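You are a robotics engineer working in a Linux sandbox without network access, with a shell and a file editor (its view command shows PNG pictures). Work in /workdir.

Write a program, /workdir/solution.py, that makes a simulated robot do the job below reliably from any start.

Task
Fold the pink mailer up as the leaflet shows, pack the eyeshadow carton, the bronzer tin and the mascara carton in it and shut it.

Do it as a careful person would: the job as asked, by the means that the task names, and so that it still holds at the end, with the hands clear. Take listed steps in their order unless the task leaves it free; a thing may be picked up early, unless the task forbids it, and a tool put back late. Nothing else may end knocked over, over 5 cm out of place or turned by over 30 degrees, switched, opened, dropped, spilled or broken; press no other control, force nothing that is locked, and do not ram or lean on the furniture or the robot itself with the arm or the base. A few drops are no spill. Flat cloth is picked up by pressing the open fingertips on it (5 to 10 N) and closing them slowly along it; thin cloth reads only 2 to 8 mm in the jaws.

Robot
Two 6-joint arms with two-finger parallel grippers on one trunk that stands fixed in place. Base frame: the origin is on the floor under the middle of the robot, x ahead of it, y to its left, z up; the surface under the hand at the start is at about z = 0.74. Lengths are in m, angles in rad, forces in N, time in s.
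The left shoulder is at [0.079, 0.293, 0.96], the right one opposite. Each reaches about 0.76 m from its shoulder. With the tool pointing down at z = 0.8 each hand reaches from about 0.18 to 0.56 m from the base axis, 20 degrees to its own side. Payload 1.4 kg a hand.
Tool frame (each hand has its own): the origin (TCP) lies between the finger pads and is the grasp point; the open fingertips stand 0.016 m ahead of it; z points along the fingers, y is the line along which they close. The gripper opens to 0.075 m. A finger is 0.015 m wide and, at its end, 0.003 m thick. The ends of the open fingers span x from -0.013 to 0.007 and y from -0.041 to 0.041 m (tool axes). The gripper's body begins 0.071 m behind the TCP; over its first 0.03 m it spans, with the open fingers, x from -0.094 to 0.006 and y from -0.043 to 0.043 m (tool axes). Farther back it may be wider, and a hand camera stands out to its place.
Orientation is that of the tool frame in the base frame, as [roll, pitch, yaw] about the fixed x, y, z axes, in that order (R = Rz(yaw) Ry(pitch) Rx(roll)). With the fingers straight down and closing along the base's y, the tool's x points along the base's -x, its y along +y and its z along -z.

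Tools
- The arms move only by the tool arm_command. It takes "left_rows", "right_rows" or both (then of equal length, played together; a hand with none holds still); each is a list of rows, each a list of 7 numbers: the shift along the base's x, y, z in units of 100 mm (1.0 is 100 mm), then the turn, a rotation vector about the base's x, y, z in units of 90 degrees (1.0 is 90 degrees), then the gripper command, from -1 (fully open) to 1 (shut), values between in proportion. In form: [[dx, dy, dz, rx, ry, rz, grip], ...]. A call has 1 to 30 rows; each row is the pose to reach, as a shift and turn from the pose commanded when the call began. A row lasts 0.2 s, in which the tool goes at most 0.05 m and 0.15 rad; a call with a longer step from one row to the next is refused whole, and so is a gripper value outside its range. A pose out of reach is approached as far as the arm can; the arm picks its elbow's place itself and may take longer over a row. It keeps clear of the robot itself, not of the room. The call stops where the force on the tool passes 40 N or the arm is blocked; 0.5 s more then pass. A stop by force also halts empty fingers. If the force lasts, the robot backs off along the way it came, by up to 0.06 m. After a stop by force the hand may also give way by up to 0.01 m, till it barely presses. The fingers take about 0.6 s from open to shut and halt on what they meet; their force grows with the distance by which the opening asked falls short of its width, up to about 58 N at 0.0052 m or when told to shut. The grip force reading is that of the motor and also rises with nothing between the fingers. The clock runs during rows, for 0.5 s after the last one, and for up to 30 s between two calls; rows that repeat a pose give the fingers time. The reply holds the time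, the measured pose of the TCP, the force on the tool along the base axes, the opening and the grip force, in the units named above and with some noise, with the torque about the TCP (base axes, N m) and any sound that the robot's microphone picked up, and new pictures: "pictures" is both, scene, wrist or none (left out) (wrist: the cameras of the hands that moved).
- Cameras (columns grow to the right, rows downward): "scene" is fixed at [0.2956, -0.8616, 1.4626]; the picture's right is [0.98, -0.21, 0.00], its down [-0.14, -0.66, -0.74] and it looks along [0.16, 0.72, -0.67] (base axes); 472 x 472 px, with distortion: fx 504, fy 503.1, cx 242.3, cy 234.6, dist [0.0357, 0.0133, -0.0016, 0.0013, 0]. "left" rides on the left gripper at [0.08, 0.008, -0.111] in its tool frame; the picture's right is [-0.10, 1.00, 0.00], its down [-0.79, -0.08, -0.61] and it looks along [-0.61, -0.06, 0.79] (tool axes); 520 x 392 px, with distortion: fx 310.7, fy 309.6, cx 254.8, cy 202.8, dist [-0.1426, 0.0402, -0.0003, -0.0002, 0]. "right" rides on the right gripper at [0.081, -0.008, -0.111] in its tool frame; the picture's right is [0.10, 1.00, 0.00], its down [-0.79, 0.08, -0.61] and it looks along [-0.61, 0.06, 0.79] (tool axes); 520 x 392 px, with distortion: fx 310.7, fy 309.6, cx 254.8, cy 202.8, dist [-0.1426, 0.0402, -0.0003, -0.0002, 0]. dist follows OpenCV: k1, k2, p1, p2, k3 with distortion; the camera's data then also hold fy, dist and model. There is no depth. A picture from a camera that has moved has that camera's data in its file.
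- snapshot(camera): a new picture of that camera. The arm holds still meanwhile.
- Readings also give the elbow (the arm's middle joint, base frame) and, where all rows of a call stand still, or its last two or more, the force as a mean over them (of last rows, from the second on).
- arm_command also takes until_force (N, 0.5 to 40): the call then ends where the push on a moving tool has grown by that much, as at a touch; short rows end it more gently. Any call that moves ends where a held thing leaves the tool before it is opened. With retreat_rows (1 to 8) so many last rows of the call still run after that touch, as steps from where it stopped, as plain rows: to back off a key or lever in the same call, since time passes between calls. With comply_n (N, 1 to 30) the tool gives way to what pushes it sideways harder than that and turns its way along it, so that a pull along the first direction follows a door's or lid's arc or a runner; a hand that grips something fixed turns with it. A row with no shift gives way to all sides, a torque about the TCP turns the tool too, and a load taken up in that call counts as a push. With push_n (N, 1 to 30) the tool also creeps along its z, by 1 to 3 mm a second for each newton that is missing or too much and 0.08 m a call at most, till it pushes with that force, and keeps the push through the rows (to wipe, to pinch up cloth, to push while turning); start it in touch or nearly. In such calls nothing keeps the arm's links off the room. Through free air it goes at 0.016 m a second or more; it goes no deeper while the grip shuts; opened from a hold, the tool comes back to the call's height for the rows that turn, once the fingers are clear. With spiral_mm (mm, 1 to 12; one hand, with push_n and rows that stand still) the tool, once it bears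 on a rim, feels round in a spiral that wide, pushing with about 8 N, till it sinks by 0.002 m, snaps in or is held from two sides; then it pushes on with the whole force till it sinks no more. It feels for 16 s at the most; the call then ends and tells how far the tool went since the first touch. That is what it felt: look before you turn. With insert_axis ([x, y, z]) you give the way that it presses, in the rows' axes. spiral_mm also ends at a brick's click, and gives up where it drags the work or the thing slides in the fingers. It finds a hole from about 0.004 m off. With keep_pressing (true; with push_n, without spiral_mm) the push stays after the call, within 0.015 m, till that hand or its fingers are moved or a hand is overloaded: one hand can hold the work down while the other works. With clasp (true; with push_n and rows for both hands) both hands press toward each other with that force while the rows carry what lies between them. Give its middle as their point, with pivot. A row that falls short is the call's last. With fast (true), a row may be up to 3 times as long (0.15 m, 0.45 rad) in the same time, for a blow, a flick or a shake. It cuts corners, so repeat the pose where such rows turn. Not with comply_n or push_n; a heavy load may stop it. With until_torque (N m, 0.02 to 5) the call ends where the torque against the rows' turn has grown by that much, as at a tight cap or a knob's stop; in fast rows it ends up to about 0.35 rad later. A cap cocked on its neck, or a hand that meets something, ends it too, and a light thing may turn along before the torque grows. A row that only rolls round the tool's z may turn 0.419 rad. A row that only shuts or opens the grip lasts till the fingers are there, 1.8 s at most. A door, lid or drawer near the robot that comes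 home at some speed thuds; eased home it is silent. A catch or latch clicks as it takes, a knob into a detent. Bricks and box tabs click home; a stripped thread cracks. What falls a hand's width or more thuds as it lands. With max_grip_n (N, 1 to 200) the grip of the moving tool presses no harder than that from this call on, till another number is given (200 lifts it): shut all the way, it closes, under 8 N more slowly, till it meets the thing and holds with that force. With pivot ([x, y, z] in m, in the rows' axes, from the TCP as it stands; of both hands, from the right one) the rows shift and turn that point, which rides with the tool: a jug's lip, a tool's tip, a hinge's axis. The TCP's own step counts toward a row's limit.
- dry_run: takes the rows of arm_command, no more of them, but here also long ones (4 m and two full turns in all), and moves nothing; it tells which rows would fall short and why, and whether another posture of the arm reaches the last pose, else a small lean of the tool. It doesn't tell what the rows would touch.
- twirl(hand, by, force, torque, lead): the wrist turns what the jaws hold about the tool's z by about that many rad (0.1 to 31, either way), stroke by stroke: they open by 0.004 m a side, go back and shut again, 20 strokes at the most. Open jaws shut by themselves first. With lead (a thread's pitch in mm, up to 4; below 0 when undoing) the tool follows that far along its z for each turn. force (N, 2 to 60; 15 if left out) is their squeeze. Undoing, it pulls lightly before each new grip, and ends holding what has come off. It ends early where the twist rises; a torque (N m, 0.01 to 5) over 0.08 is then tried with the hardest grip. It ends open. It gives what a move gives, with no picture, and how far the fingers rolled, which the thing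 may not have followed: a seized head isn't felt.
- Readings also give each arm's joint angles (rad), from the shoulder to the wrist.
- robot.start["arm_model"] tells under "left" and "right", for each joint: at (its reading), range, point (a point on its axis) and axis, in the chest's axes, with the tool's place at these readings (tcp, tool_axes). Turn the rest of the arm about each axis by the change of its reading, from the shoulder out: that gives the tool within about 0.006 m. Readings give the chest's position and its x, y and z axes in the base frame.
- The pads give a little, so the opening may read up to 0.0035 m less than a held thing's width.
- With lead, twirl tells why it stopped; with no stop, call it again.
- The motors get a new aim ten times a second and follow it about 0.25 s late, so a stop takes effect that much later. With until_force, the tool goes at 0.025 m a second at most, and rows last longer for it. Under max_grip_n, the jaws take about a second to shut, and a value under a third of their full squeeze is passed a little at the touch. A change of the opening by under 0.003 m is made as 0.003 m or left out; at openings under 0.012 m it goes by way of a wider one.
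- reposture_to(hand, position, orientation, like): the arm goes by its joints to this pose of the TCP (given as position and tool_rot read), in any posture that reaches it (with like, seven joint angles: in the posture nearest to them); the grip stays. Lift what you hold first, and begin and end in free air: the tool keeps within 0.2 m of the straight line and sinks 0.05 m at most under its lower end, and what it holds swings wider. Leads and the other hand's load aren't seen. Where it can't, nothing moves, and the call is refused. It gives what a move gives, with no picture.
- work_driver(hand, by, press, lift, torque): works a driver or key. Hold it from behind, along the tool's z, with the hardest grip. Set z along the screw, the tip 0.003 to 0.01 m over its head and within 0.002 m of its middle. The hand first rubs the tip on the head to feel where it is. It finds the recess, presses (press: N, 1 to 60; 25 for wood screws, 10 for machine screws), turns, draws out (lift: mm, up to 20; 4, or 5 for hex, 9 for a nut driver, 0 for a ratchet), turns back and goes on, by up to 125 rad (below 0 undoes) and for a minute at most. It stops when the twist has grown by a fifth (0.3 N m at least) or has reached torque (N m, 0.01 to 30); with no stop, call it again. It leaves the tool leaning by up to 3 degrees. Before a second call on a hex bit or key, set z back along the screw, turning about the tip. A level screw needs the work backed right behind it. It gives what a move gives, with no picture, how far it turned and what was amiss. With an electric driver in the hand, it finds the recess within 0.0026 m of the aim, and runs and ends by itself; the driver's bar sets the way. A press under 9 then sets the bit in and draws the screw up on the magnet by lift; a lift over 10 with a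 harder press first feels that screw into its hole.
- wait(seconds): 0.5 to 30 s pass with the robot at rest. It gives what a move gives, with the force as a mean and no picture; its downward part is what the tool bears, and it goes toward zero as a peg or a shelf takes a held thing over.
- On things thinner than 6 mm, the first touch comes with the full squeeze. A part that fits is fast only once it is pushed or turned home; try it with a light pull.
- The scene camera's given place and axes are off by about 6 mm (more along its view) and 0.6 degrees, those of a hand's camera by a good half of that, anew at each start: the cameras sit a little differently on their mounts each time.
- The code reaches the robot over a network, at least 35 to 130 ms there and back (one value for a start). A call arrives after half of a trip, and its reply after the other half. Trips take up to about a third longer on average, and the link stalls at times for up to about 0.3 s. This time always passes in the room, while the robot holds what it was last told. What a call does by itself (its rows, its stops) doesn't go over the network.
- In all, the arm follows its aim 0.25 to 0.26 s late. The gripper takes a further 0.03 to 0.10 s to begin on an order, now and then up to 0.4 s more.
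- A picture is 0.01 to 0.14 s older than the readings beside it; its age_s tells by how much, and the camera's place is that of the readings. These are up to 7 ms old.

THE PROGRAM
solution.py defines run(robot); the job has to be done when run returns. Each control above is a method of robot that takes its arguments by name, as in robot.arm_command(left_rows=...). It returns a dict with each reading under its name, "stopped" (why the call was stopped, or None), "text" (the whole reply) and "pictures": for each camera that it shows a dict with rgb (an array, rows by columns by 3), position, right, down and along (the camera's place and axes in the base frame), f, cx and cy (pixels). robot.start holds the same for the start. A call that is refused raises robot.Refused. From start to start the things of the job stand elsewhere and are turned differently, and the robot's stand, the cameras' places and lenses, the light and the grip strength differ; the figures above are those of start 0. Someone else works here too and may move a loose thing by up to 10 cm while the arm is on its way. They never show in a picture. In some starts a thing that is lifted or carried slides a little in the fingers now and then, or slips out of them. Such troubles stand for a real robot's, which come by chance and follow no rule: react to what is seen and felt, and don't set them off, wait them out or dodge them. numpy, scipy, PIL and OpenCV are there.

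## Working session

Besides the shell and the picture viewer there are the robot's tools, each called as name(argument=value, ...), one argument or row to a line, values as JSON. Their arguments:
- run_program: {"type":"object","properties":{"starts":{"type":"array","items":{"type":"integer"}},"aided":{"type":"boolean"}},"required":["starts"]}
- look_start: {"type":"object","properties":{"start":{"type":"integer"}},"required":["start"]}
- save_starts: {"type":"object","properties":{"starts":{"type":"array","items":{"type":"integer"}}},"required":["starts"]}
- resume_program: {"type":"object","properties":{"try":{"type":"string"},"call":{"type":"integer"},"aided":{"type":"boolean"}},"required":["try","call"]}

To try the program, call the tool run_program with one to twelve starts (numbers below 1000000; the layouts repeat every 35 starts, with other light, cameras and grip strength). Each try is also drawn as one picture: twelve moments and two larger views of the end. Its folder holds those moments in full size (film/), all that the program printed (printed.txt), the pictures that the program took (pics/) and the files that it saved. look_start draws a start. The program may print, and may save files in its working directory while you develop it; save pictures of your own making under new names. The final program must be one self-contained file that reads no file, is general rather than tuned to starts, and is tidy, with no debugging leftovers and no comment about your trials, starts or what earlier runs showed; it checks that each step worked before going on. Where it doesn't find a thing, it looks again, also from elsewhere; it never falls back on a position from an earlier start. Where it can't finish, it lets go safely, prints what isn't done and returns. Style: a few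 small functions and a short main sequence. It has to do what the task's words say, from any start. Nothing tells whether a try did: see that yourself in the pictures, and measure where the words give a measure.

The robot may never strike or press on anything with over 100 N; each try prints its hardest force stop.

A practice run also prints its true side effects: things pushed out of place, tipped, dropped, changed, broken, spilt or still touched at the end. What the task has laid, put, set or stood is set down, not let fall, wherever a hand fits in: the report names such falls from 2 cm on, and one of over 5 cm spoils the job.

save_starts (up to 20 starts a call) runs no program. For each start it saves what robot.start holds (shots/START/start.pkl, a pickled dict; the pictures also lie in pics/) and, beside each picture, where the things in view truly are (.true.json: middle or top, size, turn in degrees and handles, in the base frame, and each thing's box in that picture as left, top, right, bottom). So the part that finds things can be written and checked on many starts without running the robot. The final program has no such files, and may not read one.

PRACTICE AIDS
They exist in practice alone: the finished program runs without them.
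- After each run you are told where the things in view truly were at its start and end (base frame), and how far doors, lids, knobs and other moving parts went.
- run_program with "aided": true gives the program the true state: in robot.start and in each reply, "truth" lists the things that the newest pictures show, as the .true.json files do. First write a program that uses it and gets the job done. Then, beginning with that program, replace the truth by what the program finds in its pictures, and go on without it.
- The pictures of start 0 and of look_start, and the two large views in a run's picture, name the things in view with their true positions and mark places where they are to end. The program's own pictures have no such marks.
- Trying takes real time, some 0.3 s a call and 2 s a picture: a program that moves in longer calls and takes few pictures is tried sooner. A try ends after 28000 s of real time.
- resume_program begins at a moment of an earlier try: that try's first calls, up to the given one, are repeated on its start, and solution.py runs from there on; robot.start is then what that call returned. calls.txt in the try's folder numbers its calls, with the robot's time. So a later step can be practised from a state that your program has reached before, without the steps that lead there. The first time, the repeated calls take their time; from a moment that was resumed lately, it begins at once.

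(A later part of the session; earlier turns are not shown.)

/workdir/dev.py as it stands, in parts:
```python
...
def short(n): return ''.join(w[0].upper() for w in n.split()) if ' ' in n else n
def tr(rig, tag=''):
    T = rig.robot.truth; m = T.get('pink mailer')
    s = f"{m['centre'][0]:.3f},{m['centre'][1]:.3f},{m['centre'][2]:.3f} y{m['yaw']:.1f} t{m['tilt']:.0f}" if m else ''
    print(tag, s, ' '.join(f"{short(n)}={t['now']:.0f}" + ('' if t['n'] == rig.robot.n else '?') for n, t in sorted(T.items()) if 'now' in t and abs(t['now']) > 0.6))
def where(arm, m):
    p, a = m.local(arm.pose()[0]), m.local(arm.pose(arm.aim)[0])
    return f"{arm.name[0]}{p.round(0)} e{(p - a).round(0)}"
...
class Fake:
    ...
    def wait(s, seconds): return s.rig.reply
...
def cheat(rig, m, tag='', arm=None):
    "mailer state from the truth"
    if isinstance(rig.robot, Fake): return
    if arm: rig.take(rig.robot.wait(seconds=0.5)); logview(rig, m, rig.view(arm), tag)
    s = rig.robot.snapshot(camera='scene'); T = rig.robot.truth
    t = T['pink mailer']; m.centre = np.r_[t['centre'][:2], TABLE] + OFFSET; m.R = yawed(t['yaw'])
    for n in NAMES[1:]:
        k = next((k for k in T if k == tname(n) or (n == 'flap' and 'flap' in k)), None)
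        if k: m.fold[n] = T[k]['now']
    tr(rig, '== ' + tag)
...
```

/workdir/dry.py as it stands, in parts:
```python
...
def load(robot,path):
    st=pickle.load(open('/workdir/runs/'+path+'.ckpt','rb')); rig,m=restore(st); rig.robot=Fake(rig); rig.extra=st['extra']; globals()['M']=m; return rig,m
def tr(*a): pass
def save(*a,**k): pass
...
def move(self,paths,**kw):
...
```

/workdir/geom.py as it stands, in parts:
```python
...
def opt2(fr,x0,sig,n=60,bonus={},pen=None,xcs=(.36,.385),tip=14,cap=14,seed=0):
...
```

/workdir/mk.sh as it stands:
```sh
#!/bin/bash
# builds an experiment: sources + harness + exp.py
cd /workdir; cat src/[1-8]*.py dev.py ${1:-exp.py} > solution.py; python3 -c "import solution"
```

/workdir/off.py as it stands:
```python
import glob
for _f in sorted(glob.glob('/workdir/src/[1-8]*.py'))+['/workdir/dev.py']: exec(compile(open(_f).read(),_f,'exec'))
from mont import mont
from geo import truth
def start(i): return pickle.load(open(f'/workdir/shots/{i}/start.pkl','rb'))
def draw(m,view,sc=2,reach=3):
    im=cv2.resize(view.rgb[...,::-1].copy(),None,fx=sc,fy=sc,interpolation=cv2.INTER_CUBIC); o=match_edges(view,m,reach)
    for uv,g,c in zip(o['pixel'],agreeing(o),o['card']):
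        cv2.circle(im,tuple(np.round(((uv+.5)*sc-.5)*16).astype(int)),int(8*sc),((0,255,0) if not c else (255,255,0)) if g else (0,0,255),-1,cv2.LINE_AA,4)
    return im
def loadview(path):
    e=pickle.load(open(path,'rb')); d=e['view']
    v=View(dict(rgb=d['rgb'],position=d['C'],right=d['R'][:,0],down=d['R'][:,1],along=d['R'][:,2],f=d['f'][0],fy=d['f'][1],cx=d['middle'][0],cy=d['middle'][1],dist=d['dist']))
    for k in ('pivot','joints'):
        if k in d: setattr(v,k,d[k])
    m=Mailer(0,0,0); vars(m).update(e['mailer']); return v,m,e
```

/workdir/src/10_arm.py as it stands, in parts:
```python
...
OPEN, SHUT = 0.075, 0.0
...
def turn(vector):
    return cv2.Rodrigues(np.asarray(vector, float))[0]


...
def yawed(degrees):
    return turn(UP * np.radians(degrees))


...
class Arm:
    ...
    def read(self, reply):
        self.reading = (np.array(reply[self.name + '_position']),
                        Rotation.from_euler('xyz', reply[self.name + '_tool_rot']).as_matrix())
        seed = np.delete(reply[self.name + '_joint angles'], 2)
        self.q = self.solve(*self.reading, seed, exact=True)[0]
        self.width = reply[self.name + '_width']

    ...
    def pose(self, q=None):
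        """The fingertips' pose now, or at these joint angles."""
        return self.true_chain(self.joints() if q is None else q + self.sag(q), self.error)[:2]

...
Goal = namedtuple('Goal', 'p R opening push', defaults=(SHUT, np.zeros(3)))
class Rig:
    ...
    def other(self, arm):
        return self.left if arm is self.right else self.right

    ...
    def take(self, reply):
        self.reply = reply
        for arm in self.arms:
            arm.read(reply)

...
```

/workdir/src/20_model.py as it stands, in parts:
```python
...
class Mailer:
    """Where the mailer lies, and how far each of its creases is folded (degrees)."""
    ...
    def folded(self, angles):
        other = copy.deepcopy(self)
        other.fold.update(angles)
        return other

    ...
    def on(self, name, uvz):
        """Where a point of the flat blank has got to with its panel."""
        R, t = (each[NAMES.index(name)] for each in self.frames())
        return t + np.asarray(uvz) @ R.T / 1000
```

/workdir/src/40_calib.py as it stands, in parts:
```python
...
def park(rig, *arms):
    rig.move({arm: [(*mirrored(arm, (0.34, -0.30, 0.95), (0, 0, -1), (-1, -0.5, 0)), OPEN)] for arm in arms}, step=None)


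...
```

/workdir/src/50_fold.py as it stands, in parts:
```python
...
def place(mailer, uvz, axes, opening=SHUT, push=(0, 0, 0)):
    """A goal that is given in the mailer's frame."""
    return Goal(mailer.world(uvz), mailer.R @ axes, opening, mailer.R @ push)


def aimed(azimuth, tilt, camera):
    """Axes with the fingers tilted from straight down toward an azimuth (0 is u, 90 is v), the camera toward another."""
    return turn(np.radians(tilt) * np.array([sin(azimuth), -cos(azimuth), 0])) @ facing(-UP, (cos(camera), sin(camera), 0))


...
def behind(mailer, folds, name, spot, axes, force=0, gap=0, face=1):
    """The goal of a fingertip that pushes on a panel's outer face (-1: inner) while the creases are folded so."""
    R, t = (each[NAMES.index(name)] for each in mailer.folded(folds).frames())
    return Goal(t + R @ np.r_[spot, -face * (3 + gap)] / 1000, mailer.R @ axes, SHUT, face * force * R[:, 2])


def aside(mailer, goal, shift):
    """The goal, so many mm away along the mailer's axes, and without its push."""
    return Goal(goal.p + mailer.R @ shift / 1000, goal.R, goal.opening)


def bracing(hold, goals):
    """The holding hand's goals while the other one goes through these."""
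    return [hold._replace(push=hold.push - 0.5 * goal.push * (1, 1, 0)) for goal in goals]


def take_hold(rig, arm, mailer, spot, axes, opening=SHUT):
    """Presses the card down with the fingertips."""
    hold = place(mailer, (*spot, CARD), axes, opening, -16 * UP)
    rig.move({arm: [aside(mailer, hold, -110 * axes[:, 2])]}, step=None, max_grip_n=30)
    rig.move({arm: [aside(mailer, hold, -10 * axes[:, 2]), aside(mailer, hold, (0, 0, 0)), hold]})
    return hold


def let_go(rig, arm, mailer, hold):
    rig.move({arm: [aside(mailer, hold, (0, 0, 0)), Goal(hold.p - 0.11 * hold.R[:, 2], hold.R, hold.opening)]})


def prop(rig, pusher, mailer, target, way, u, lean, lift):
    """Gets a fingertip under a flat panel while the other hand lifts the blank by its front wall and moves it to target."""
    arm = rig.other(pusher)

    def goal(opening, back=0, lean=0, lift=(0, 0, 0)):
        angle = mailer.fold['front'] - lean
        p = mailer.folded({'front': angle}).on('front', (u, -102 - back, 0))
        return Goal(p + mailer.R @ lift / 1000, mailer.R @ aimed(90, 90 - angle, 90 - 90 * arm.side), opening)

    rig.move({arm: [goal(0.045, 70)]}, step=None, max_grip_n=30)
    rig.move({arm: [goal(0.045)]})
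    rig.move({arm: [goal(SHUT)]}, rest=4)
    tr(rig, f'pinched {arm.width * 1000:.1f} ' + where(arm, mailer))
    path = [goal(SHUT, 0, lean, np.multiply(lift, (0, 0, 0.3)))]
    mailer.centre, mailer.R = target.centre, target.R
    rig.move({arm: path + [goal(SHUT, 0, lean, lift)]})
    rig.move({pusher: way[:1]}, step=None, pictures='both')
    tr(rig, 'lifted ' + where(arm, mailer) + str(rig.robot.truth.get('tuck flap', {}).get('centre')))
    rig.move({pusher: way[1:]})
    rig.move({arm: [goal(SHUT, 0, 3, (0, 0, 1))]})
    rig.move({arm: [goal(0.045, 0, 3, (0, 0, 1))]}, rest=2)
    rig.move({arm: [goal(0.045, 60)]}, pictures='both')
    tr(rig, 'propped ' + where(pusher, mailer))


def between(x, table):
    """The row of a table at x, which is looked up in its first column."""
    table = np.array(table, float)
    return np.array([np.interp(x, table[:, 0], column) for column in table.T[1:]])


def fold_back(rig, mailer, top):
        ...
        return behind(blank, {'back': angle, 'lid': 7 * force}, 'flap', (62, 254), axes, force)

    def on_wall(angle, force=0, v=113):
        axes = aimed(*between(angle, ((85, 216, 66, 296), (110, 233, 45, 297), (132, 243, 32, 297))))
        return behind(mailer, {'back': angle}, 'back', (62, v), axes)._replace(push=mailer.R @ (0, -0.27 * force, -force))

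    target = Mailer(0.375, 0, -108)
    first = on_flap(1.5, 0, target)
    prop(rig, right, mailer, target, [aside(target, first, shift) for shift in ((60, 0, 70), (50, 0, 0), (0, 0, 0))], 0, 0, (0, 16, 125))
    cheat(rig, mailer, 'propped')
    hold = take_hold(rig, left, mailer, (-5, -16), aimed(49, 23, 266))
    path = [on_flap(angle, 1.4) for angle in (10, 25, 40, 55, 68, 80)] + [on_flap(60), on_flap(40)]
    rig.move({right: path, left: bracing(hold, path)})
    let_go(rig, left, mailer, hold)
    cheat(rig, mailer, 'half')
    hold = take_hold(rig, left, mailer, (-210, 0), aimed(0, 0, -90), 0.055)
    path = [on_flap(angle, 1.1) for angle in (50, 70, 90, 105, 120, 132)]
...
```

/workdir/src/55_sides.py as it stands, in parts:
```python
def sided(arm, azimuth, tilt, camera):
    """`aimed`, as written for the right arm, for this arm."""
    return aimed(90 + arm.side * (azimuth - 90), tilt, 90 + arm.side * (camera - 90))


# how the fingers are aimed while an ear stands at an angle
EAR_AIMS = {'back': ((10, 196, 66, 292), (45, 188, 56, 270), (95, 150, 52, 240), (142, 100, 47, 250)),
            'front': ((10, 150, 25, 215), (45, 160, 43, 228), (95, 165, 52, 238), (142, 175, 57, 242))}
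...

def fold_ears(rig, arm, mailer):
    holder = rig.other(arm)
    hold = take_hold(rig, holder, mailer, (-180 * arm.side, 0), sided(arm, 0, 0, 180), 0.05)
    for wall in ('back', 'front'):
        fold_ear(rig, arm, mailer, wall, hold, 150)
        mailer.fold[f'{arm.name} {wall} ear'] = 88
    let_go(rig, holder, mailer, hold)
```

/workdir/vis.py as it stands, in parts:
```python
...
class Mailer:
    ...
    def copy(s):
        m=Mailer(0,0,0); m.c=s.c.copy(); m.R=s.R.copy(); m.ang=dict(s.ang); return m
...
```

```bash
cd /workdir && python3 - <<'E'
s=open('src/50_fold.py').read()
a=s.index("def prop("); b=s.index("def between(")
s=s[:a]+'''def carry(rig, arm, mailer, target, lift, u=0, lean=0, meanwhile=None):
    """Lifts the mailer by its front wall and sets it down at the target. Meanwhile the other hand may go a way under it."""
    def goal(opening, back=0, lean=0, lift=(0, 0, 0)):
        angle = mailer.fold['front'] - lean
        p = mailer.folded({'front': angle}).on('front', (u, -102 - back, 0))
        return Goal(p + mailer.R @ lift / 1000, mailer.R @ aimed(90, 90 - angle, 90 - 90 * arm.side), opening)

    rig.move({arm: [goal(0.045, 70)]}, step=None, max_grip_n=30)
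    rig.move({arm: [goal(0.045)]})
    rig.move({arm: [goal(SHUT)]}, rest=4)
    tr(rig, f'pinched {arm.width * 1000:.1f} ' + where(arm, mailer))
    path = [goal(SHUT, 0, lean, (0, 0, min(lift[2], 40)))]
    mailer.centre, mailer.R = target.centre, target.R
    rig.move({arm: path + [goal(SHUT, 0, lean, lift)]})
    if meanwhile:
        rig.move({rig.other(arm): meanwhile[:1]}, step=None, pictures='both')
        tr(rig, 'lifted ' + where(arm, mailer))
        rig.move({rig.other(arm): meanwhile[1:]})
    rig.move({arm: [goal(SHUT, 0, 3, (0, 0, 1))]})
    rig.move({arm: [goal(0.045, 0, 3, (0, 0, 1))]}, rest=2)
    rig.move({arm: [goal(0.045, 60)]})


'''+s[b:]
s=s.replace("prop(rig, right, mailer, target, [aside(target, first, shift) for shift in ((60, 0, 70), (50, 0, 0), (0, 0, 0))], 0, 0, (0, 16, 125))","carry(rig, left, mailer, target, (0, 16, 125), meanwhile=[aside(target, first, shift) for shift in ((60, 0, 70), (50, 0, 0), (0, 0, 0))])")
open('src/50_fold.py','w').write(s)
s=open('src/55_sides.py').read()
s=s.replace("(-180 * arm.side, 0), sided(arm, 0, 0, 180), 0.05)","(-205 * arm.side, 0), sided(arm, 0, 8, 180), 0.055)")
open('src/55_sides.py','w').write(s)
E
cat > exp.py <<'E'
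def run(robot):
    rig, m = load(robot, '038_start19/back')
    L, R = rig.arms
    m.fold.update({'back':89,'left back ear':-13})
    fold_ears(rig,R,m)
    park(rig,L)
    cheat(rig,copy.deepcopy(m),'ears',R); save(rig,m,'earsR')
    carry(rig,R,m,Mailer(.375,0,-78),(0,0,20),lean=8)
    park(rig,R); F=dict(m.fold)
    cheat(rig,m,'carried'); m.fold.update({k:v for k,v in F.items() if k=='back' or 'ear' in k})
    fold_ears(rig,L,m)
    cheat(rig,copy.deepcopy(m),'ears',L); park(rig,L,R); cheat(rig,copy.deepcopy(m)); save(rig,m,'ears')
E
./mk.sh && python3 dry.py 2>&1| uniq -c | cut -c1-150 | grep -v '^ *[0-9]* *\(File\|~\|\^\)'
```

```text
      1 take_hold:61 l:LW=3
      1 fold_ear:22 l:LW=3
      1 fold_ear:24 l:LW=3
      1 fold_ear:28 l:LW=3
      1 fold_ear:22 l:LW=3
      1 fold_ear:24 r:RFE=-0 l:LW=3
      1 fold_ear:28 l:LW=3
      1 let_go:66 l:LW=3
      1 carry:78 r:front=-0
      1 carry:87 r:front=1
      1 take_hold:61 r:RW=3
      1 fold_ear:22 r:RW=3
      1 fold_ear:24 r:RW=3
      1 fold_ear:28 r:RW=3
      1 fold_ear:22 r:RW=3
      1 fold_ear:24 l:LFE=-0 r:RW=3
      1 fold_ear:28 r:RW=3
      1 let_go:66 r:RW=3
      1 dry ok
```

```bash
cd /workdir && sed -i 's/(-205 \* arm.side, 0), sided(arm, 0, 8, 180), 0.055)/(-212 * arm.side, -3), sided(arm, 0, 8, 180), 0.048)/' src/55_sides.py && ./mk.sh && python3 dry.py 2>&1| uniq -c | cut -c1-150
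```

```text
      1 fold_ear:24 r:RFE=-0
      1 carry:78 r:front=-0
      1 carry:87 r:front=1
      1 fold_ear:24 l:LFE=-0
      1 dry ok
```

resume_program(
  try="038_start19",
  call=92,
  aided=true,
)

```text
start 19: the program crashed; ended at 329 s after 25 calls; force stops 0; side effects: none; picture: runs/039_start19/film.png
truly, at the start (base frame, m): pink mailer middle [0.379, -0.035, 0.741], turned -87.0 degrees; eyeshadow carton middle [0.289, 0.272, 0.748], turned 73.0 degrees; pink mailer inside top [0.383, -0.035, 0.743], turned -87.0 degrees; bronzer tin middle [0.4, 0.297, 0.748], turned -75.0 degrees; mascara carton middle [0.331, -0.357, 0.749], turned -54.0 degrees; pink mailer right front ear middle [0.295, -0.16, 0.741], turned to -0.0 degrees (shut 90.0, open 0.0); pink mailer left front ear middle [0.283, 0.08, 0.741], turned to -0.0 degrees (shut 90.0, open 0.0); pink mailer left wall top middle [0.37, 0.137, 0.741], turned to 0.0 degrees (shut 90.0, open 0.0); pink mailer left outer wall middle [0.372, 0.099, 0.741], turned to -0.0 degrees (shut 90.0, open 0.0); pink mailer left inner wall middle [0.368, 0.176, 0.741], turned to 0.0 degrees (shut 90.0, open 0.0); pink mailer right outer wall middle [0.386, -0.169, 0.741], turned to -0.0 degrees (shut 90.0, open 0.0); pink mailer front wall middle [0.288, -0.04, 0.741], turned to 0.0 degrees (shut 90.0, open 0.0); pink mailer right wall top middle [0.388, -0.208, 0.741], turned to 0.0 degrees (shut 90.0, open 0.0); pink mailer right inner wall middle [0.39, -0.246, 0.741], turned to 0.0 degrees (shut 90.0, open 0.0); pink mailer left back ear middle [0.464, 0.089, 0.741], turned to 0.0 degrees (shut 90.0, open 0.0); pink mailer right back ear middle [0.476, -0.15, 0.741],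 turned to 0.0 degrees (shut 90.0, open 0.0)
truly, at the end (base frame, m): pink mailer middle [0.332, 0.172, 0.742], turned -158.0 degrees; eyeshadow carton middle [0.288, 0.275, 0.748], turned 72.0 degrees; pink mailer inside top [0.333, 0.168, 0.743], turned -158.0 degrees; bronzer tin middle [0.39, 0.326, 0.748], turned -57.0 degrees; mascara carton middle [0.331, -0.357, 0.749], turned -54.0 degrees; pink mailer right lid wing middle [0.248, 0.077, 0.867], turned to 1.3 degrees (shut 90.0, open 0.0); pink mailer right back ear middle [0.24, 0.08, 0.776], turned to 14.1 degrees (shut 90.0, open 0.0); pink mailer right outer wall middle [0.208, 0.121, 0.741], turned to -0.0 degrees (shut 90.0, open 0.0); pink mailer right front ear middle [0.193, 0.195, 0.771], turned to -8.8 degrees (shut 90.0, open 0.0); pink mailer tuck flap middle [0.353, 0.121, 0.954], turned to -0.0 degrees (shut 90.0, open 0.0); pink mailer left front ear middle [0.416, 0.284, 0.772], turned to -3.7 degrees (shut 90.0, open 0.0); pink mailer left lid wing middle [0.46, 0.154, 0.867], turned to -19.4 degrees (shut 90.0, open 0.0); pink mailer lid middle [0.353, 0.12, 0.867], turned to 1.5 degrees (shut 90.0, open 0.0); pink mailer front wall middle [0.305, 0.238, 0.773], turned to 65.0 degrees (shut 90.0, open 0.0); pink mailer back wall middle [0.353, 0.119, 0.777], turned to 89.4 degrees (shut 90.0, open 0.0); pink mailer left outer wall middle [0.456, 0.222, 0.742], turned to 0.3 degrees (shut 90.0, open 0.0)
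truly, parts that move: pink mailer right front ear turns from 90 (shut) to 0 (open) degrees: -0 at the start, -8.8 to -0 on the way, -8.8 at the end; pink mailer left front ear turns from 90 (shut) to 0 (open) degrees: -0 at the start, -8.8 to 0.8 on the way, -3.7 at the end; pink mailer left wall top turns from 90 (shut) to 0 (open) degrees: 0 at the start, -0.2 to 0.5 on the way, -0.1 at the end; pink mailer left outer wall turns from 90 (shut) to 0 (open) degrees: -0 at the start, -0 to 4.5 on the way, 0.3 at the end; pink mailer left inner wall turns from 90 (shut) to 0 (open) degrees: 0 at the start, 0 to 0.2 on the way, 0.1 at the end; pink mailer right outer wall turns from 90 (shut) to 0 (open) degrees: -0 at the start, -10.4 to 0.2 on the way, -0 at the end; pink mailer front wall turns from 90 (shut) to 0 (open) degrees: 0 at the start, 0 to 85.8 on the way, 65 at the end; pink mailer right wall top turns from 90 (shut) to 0 (open) degrees: 0 at the start, 0 to 0.8 on the way, 0.6 at the end
right back ear r[122.  39.  16.] e[ 60.   4. -13.] 0.377,0.041,0.751 y-110.0 t5 BW=89? FW=79? LBE=-17 LFE=1 LLW=-37 LOW=4 RBE=29 RFE=-9? RLW=-8 ROW=-10
rest 0.370,0.045,0.742 y-112.0 t0 BW=89? FW=79? LBE=-17 LFE=-4 LLW=-20 RBE=16 RFE=-9 RLW=-1 RWT=1
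right front ear r[ 67. -50.  36.] e[ 4. -9. -1.] 0.370,0.045,0.742 y-112.0 t0 BW=89? FW=79? LBE=-17 LFE=-4 LLW=-20? RBE=17 RFE=-9 RLW=-1 RWT=1
rest 0.370,0.045,0.742 y-112.0 t0 BW=89? FW=79? LBE=-17 LFE=-4 LLW=-20 RBE=14 RFE=-9 RLW=-1 RWT=1
== ears 0.370,0.043,0.741 y-112.0 t0 BW=86 FW=61 LBE=-17? LFE=-4 LLW=-20 RBE=14 RFE=-9 RLW=-1 RWT=1
[ckpt earsR call 107 t=308]
pinched 0.0 r[  3. -64.  45.] e[ 3.  1. -1.] 0.337,0.175,0.742 y-154.0 t0 BW=102 FW=65 LBE=-17? LFE=-4 LLW=-19 lid=2 RBE=14 RFE=-9? RLW=1 ROW=-1
== carried 0.335,0.172,0.741 y-155.0 t0 BW=89 FW=65 LBE=-17 LFE=-4 LLW=-19 lid=2 RBE=14? RFE=-9 RLW=1
Traceback (most recent call last):
  File "solution.py", line 948, in run
    fold_ears(rig,L,m)
    ~~~~~~~~~^^^^^^^^^
  File "solution.py", line 840, in fold_ears
    hold = take_hold(rig, holder, mailer, (-212 * arm.side, -3), sided(arm, 0, 8, 180), 0.048)
  File "solution.py", line 710, in take_hold
    rig.move({arm: [aside(mailer, hold, -110 * axes[:, 2])]}, step=None, max_grip_n=30)
    ~~~~~~~~^^^^^^^^^^^^^^^^^^^^^^^^^^^^^^^^^^^^^^^^^^^^^^^^^^^^^^^^^^^^^^^^^^^^^^^^^^^
  File "solution.py", line 212, in move
    self.play({arm: each[first:first + 30] for arm, each in rows.items()},
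    ~~~~~~~~~^^^^^^^^^^^^^^^^^^^^^^^^^^^^^^^^^^^^^^^^^^^^^^^^^^^^^^^^^^^^^
  File "solution.py", line 230, in play
    raise Trouble(fault)
<run_path>.Trouble: right hand out of reach, approached as far as the arm can: row 14 (row 14: the arm would meet the robot's body; short by 0.022 m and 0.017 rad)
```

```bash
cd /workdir
cat > tmp/o1.py <<'E'
import sys
exec(open('/workdir/geom.py').read())
ear=sys.argv[1]
def mk(ear,phis,F={}):
  sv=1 if ear=='back' else -1
  def fr(m0,x):
    m0.R=yawed(-104)
    for ph in phis:
        m=m0.folded({'back':88,'front':88,f'right {ear} ear':ph,**F})
        yield m,[(RA,behind(m,{},f'right {ear} ear',(135,sv*(66+ph/20)),aimed(x[0],x[1],x[2]),1.6))]
  return fr
T={'back':({},(((-15,15),(200,58,292)),((45,),(185,54,270)),((95,),(150,50,240)),((142,),(105,42,240)))),
   'front':({'right back ear':88},(((-12,15),(115,40,205)),((45,),(145,42,225)),((95,),(167,50,238)),((142,),(195,50,255))))}
F,items=T[ear]
for phis,x0 in items:
    print(ear,phis,end=' '); opt2(mk(ear,phis,F),x0,[15,6,20],n=110,bonus={f'right {ear} ear':2,'right outer wall':None,'right wall top':None,'right inner wall':None,'floor':None},pen=lambda x:.02*np.abs(x-x0).sum(),tip=18)
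E
python3 tmp/o1.py back > tmp/a.txt & python3 tmp/o1.py front > tmp/b.txt; wait; cat tmp/a.txt tmp/b.txt
```

```text
back (-15, 15) [199, 60, 298] *RBE=9
back (45,) [194, 59, 283] 
back (95,) [150, 53, 239] 
back (142,) [104, 44, 251] r:RFE=8 r:RW=8 *RBE=9
front (-12, 15) [74, 15, 220] *RFE=-0
front (45,) [157, 41, 218] 
front (95,) [165, 50, 238] 
front (142,) [169, 51, 241] r:RBE=8 *RFE=9
```

```bash
cd /workdir && sed -i 's/yawed(-104)/yawed(-90)/; s/,tip=18)/,tip=18,xcs=(.375,.395))/; s/(115,40,205)/(100,36,200)/' tmp/o1.py; python3 tmp/o1.py back > tmp/a.txt & python3 tmp/o1.py front > tmp/b.txt; wait; cat tmp/a.txt tmp/b.txt
```

```text
back (-15, 15) [168, 63, 270] *RBE=8 r:table=13
back (45,) [194, 59, 283] 
back (95,) [150, 53, 239] 
back (142,) [104, 44, 252] r:RW=8 *RBE=9
front (-12, 15) [94, 35, 191] *RFE=8 r:plat=12
front (45,) [145, 45, 225] 
front (95,) [157, 51, 231] 
front (142,) [167, 55, 242] *RFE=8 r:RBE=9
```

```bash
cd /workdir && python3 - <<'E'
s=open('src/55_sides.py').read()
a=s.index("EAR_AIMS"); b=s.index("def fold_ears(")
s=s[:a]+'''EAR_AIMS = {'back': ((0, 180, 61, 278), (45, 190, 59, 281), (95, 150, 53, 239), (142, 106, 44, 250)),
            'front': ((10, 95, 35, 195), (45, 145, 45, 225), (95, 158, 51, 232), (142, 170, 55, 242))}


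def fold_ear(rig, arm, mailer, wall, hold, top):
    name, holder = f'{arm.name} {wall} ear', rig.other(arm)

    def goal(angle, force=0, gap=0):
        spot = 135 * arm.side, np.interp(angle, (0, 60), (65, 71)) * (1 if wall == 'back' else -1)
        return behind(mailer, {name: angle}, name, spot, sided(arm, *between(angle, EAR_AIMS[wall])), force, gap)

    first = goal(mailer.fold[name], 0, 10)
    clear = (45 * arm.side, 0, 40) if wall == 'back' else (10 * arm.side, -25, 80)
    rig.move({arm: [aside(mailer, first, clear)]}, step=None, max_grip_n=30)
    rig.move({arm: [first]})
    for angles in np.linspace(mailer.fold[name], top, 9).reshape(3, 3):
        path = [goal(angle, 1.6) for angle in angles]
        rig.move({arm: path, holder: bracing(hold, path)}, pictures='wrist')
        tr(rig, name + f' {angles[-1]:.0f} ' + where(arm, mailer))
        assert np.linalg.norm(arm.pose()[0] - path[-1].p) < 0.025
    rig.take(rig.robot.wait(seconds=8))
    path = [goal(angle) for angle in (125, 105, 85, 70)]
    rig.move({arm: path + [aside(mailer, path[-1], (60 * arm.side, 0, 60))], holder: bracing(hold, path)})


'''+s[b:]
open('src/55_sides.py','w').write(s)
s=open('dev.py').read()
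s=s.replace("""def tr(rig, tag=''):
    T = rig.robot.truth; m = T.get('pink mailer')
    s = f"{m['centre'][0]:.3f},{m['centre'][1]:.3f},{m['centre'][2]:.3f} y{m['yaw']:.1f} t{m['tilt']:.0f}" if m else ''
    print(tag, s, ' '.join(f"{short(n)}={t['now']:.0f}" + ('' if t['n'] == rig.robot.n else '?') for n, t in sorted(T.items()) if 'now' in t and abs(t['now']) > 0.6))""",
"""SHOWN = {}
def tr(rig, tag=''):
    "prints what has changed"
    T = rig.robot.truth; m = T.get('pink mailer'); out = []
    now = {'': (m['centre'][0] * 1000, m['centre'][1] * 1000, m['centre'][2] * 1000 - 741, m['yaw'], m['tilt'])} if m else {}
    now.update({short(n): (t['now'],) for n, t in sorted(T.items()) if 'now' in t})
    for k, v in now.items():
        if np.abs(np.subtract(v, SHOWN.get(k, 0))).max() > 1.6: SHOWN[k] = v; out.append((k + '=' if k else '@') + ','.join(f'{x:.0f}' for x in v))
    print(tag, ' '.join(out))""")
s=s.replace("""        if k: m.fold[n] = T[k]['now']""","""        if k and rig.robot.n - T[k]['n'] < 3: m.fold[n] = T[k]['now']""")
open('dev.py','w').write(s)
E
cat > exp.py <<'E'
def run(robot):
    rig, m = load(robot, '038_start19/back')
    L, R = rig.arms
    m.fold.update({'back':89,'left back ear':-13})
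    carry(rig,L,m,Mailer(.38,0,-90),(0,0,20),lean=8)
    cheat(rig,m,'carried',L)
    for arm in (R,L):
        fold_ears(rig,arm,m)
        cheat(rig,copy.deepcopy(m),'ears',arm); park(rig,L,R); save(rig,m,'ears'+arm.name)
    cheat(rig,m)
E
./mk.sh && python3 dry.py 2>&1| uniq -c | cut -c1-150 | grep -v '^ *[0-9]* *\(File\|~\|\^\)'
```

```text
      1 carry:78 l:front=-0
      1 carry:87 l:front=1
      1 fold_ear:26 r:RW=1
      1 fold_ear:26 r:RFE=2
      1 fold_ear:26 l:LW=1
      1 fold_ear:26 l:LFE=2
      1 dry ok
```

resume_program(
  try="038_start19",
  call=92,
  aided=true,
)

```text
start 19: the program ran to its end; ended at 385 s after 53 calls; force stops 0; side effects: none; picture: runs/040_start19/film.png
truly, at the start (base frame, m): pink mailer middle [0.379, -0.035, 0.741], turned -87.0 degrees; eyeshadow carton middle [0.289, 0.272, 0.748], turned 73.0 degrees; pink mailer inside top [0.383, -0.035, 0.743], turned -87.0 degrees; bronzer tin middle [0.4, 0.297, 0.748], turned -75.0 degrees; mascara carton middle [0.331, -0.357, 0.749], turned -54.0 degrees; pink mailer right front ear middle [0.295, -0.16, 0.741], turned to -0.0 degrees (shut 90.0, open 0.0); pink mailer left front ear middle [0.283, 0.08, 0.741], turned to -0.0 degrees (shut 90.0, open 0.0); pink mailer left wall top middle [0.37, 0.137, 0.741], turned to 0.0 degrees (shut 90.0, open 0.0); pink mailer left outer wall middle [0.372, 0.099, 0.741], turned to -0.0 degrees (shut 90.0, open 0.0); pink mailer left inner wall middle [0.368, 0.176, 0.741], turned to 0.0 degrees (shut 90.0, open 0.0); pink mailer right outer wall middle [0.386, -0.169, 0.741], turned to -0.0 degrees (shut 90.0, open 0.0); pink mailer front wall middle [0.288, -0.04, 0.741], turned to 0.0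 degrees (shut 90.0, open 0.0); pink mailer right wall top middle [0.388, -0.208, 0.741], turned to 0.0 degrees (shut 90.0, open 0.0); pink mailer right inner wall middle [0.39, -0.246, 0.741], turned to 0.0 degrees (shut 90.0, open 0.0); pink mailer left back ear middle [0.464, 0.089, 0.741], turned to 0.0 degrees (shut 90.0, open 0.0); pink mailer right back ear middle [0.476, -0.15, 0.741], turned to 0.0 degrees (shut 90.0, open 0.0)
truly, at the end (base frame, m): pink mailer middle [0.385, -0.003, 0.741], turned -89.0 degrees; eyeshadow carton middle [0.289, 0.272, 0.748], turned 73.0 degrees; pink mailer inside top [0.389, -0.003, 0.743], turned -89.0 degrees; bronzer tin middle [0.4, 0.297, 0.748], turned -75.0 degrees; mascara carton middle [0.331, -0.357, 0.749], turned -54.0 degrees; pink mailer right inner wall middle [0.388, -0.215, 0.741], turned to 0.1 degrees (shut 90.0, open 0.0); pink mailer left inner wall middle [0.383, 0.208, 0.742], turned to 0.2 degrees (shut 90.0, open 0.0); pink mailer right lid wing middle [0.48, -0.116, 0.862], turned to 0.0 degrees (shut 90.0, open 0.0); pink mailer left lid wing middle [0.478, 0.111, 0.862], turned to 0.0 degrees (shut 90.0, open 0.0); pink mailer right wall top middle [0.387, -0.176, 0.742], turned to -0.1 degrees (shut 90.0, open 0.0); pink mailer left wall top middle [0.384, 0.169, 0.742], turned to -0.1 degrees (shut 90.0, open 0.0); pink mailer right front ear middle [0.347, -0.096, 0.78], turned to 95.4 degrees (shut 90.0, open 0.0); pink mailer right outer wall middle [0.387, -0.137, 0.742], turned to 0.0 degrees (shut 90.0, open 0.0); pink mailer left front ear middle [0.345, 0.091, 0.78], turned to 89.4 degrees (shut 90.0, open 0.0); pink mailer left outer wall middle [0.384, 0.131, 0.742], turned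 to 0.0 degrees (shut 90.0, open 0.0); pink mailer right back ear middle [0.429, -0.097, 0.782], turned to 93.0 degrees (shut 90.0, open 0.0)
truly, parts that move: pink mailer right front ear turns from 90 (shut) to 0 (open) degrees: -0 at the start, -8.7 to 160.6 on the way, 95.4 at the end; pink mailer left front ear turns from 90 (shut) to 0 (open) degrees: -0 at the start, -8.7 to 150.8 on the way, 89.4 at the end; pink mailer left wall top turns from 90 (shut) to 0 (open) degrees: 0 at the start, -0.2 to 0 on the way, -0.1 at the end; pink mailer left outer wall turns from 90 (shut) to 0 (open) degrees: -0 at the start, -0 to 1.1 on the way, 0 at the end; pink mailer left inner wall turns from 90 (shut) to 0 (open) degrees: 0 at the start, 0 to 0.2 on the way, 0.2 at the end; pink mailer right outer wall turns from 90 (shut) to 0 (open) degrees: -0 at the start, -0.3 to 1.2 on the way, 0 at the end; pink mailer front wall turns from 90 (shut) to 0 (open) degrees: 0 at the start, 0 to 79.7 on the way, 77.6 at the end; pink mailer right wall top turns from 90 (shut) to 0 (open) degrees: 0 at the start, -0.1 to 0.1 on the way, -0.1 at the end
pinched 2.7 l[ -0. -65.  44.] e[-0. -1. -3.] @385,6,0,-105,0 BW=88 FW=80 LBE=-17 LFE=-9 RBE=-13 RFE=-9
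== carried @390,-3,0,-90,0 BW=83 FW=76
right back ear 28 r[135.  43.  16.] e[ 1. -1.  1.] @388,-3,2,-91,1 RBE=26
right back ear 89 r[97. 15. 21.] e[-1. -4.  1.] RBE=91
right back ear 150 r[59. 40. 24.] e[-3.  4.  5.] BW=72 RBE=156
right front ear 31 r[130. -43.  17.] e[-1. -1. -0.] RBE=93 RFE=30
right front ear 90 r[ 97. -21.  24.] e[-0. -0. -1.] RFE=93
right front ear 150 r[ 62. -42.  20.] e[ 0. -4. -1.] RFE=160
== ears @389,-3,0,-90,0 RFE=96
[ckpt earsright call 123 t=327]
left back ear 25 l[-131.   37.   13.] e[ 4. -8. -1.] @381,-4,1,-88,0
left back ear 87 l[-96.  14.  23.] e[ 4. -4.  2.] 
left back ear 150 l[-55.  46.  28.] e[ 7. 10.  9.] 
left front ear 31 l[-129.  -43.   17.] e[ 2. -1.  0.] @385,-4,3,-89,1 LFE=33
left front ear 90 l[-97. -22.  24.] e[ 1. -1. -1.] @386,-4,1,-89,0 LFE=91
left front ear 150 l[-62. -39.  20.] e[-1. -0. -1.] LFE=150
== ears LFE=89
[ckpt earsleft call 144 t=385]
==
```

```bash
cd /workdir
python3 - <<'E'
s=open('src/55_sides.py').read()
s+='''

def leaned(axes, degrees):
    """The axes, turned about the line of closing so that the fingers' flare stays behind the tips."""
    return axes @ turn([0, -np.radians(degrees), 0])


# the inner fingertip (u, z), the outer one (u, z), as the inner wall rolls over
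ROLL = ((81, 118, 119, 53), (60, 105, 103, 44), (48, 83, 102, 48), (49, 58, 102, 44), (62, 37, 102, 37), (79, 26, 101, 26))


def fold_side(rig, arm, mailer):
    holder, s, outer = rig.other(arm), arm.side, arm.name + ' outer wall'

    def under(angle, force=0, blank=mailer, u=217):
        axes = leaned(sided(arm, 180, 59, 270), np.interp(angle, (10, 70), (0, 28)))
        return behind(blank, {outer: angle}, outer, (s * u, 0), axes, force)

    def astride(u0, z0, u1, z1, opening=None):
        axes = leaned(sided(arm, 180, np.degrees(np.arctan2(z0 - z1, u1 - u0)), 270), 28)
        return place(mailer, (s * (u0 + u1) / 2, 0, (z0 + z1) / 2), axes, min(OPEN, np.hypot(u1 - u0, z1 - z0) / 1000) if opening is None else opening)

    target = Mailer(0.38, 0, -90)
    first = under(4, 0, target)
    carry(rig, holder, mailer, target, (0, 0, 38), 25 * s, 18, [aside(target, first, (s * u, 0, z)) for u, z in ((60, 60), (55, 0), (0, 0))])
    cheat(rig, mailer, 'propped', holder)
    hold = take_hold(rig, holder, mailer, (-48 * s, -4), sided(holder, 180, 22, 0))
    path = [under(angle, 1) for angle in (10, 25, 40, 55, 70, 82)] + [under(89, 1.3, u=184)]
    rig.move({arm: path, holder: bracing(hold, path)}, pictures='both')
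    tr(rig, 'up ' + where(arm, mailer))
    save(rig, mailer, 'up')
    rig.move({arm: [astride(*ROLL[0])]}, rest=3, max_grip_n=15, pictures='both')
    tr(rig, 'open ' + where(arm, mailer))
    for knot in ROLL[1:]:
        rig.move({arm: [astride(*knot)]}, step=0.008, pictures='both')
        tr(rig, f'{knot} w{arm.width * 1000:.1f} ' + where(arm, mailer))
    for force in (8, 15, 30, 55):
        rig.move({arm: [astride(89, 24, 99, 24, SHUT)]}, rest=5, max_grip_n=force, pictures='both')
        tr(rig, f'G{force} w{arm.width * 1000:.1f} ' + where(arm, mailer) + str([t for t in rig.reply['text'].split('\\n') if 'ound' in t or 'lick' in t]))
    rig.move({arm: [astride(79, 26, 109, 26)]}, rest=4, pictures='both')
    tr(rig, 'opened')
    rig.move({arm: [aside(mailer, astride(79, 26, 109, 26), (0, -45, 90))]})
    let_go(rig, holder, mailer, hold)
'''
s=s.replace("sided(holder, 180, 22, 0))","sided(arm, 0, 22, 190))")
open('src/55_sides.py','w').write(s)
E
cat > exp.py <<'E'
def run(robot):
    rig, m = load(robot, '040_start19/earsleft')
    L, R = rig.arms
    m.fold.update({'back':73,'front':77.6}); m.centre[:2]=(.3725,-.0035); m.R=yawed(-89)
    fold_side(rig,R,m)
    park(rig,L,R); cheat(rig,m); save(rig,m,'sideR')
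E
./mk.sh && python3 dry.py 2>&1| uniq -c | cut -c1-150 | grep -v '^ *[0-9]* *\(File\|~\|\^\)'
```

```text
      1 carry:78 l:front=-0
      1 carry:86 r:RIW=1
      1 carry:87 l:front=1 r:RIW=1
      1 carry:88 r:RIW=1
      1 carry:89 r:RIW=1
      1 take_hold:60 r:RIW=1
      1 take_hold:61 r:RIW=1
      1 fold_side:69 r:RIW=-1
      1 fold_side:72 r:RIW=-1
      5 fold_side:75 r:RIW=-1
      4 fold_side:78 r:ROW=-1
      1 fold_side:80 r:RIW=-0
      1 dry ok
```

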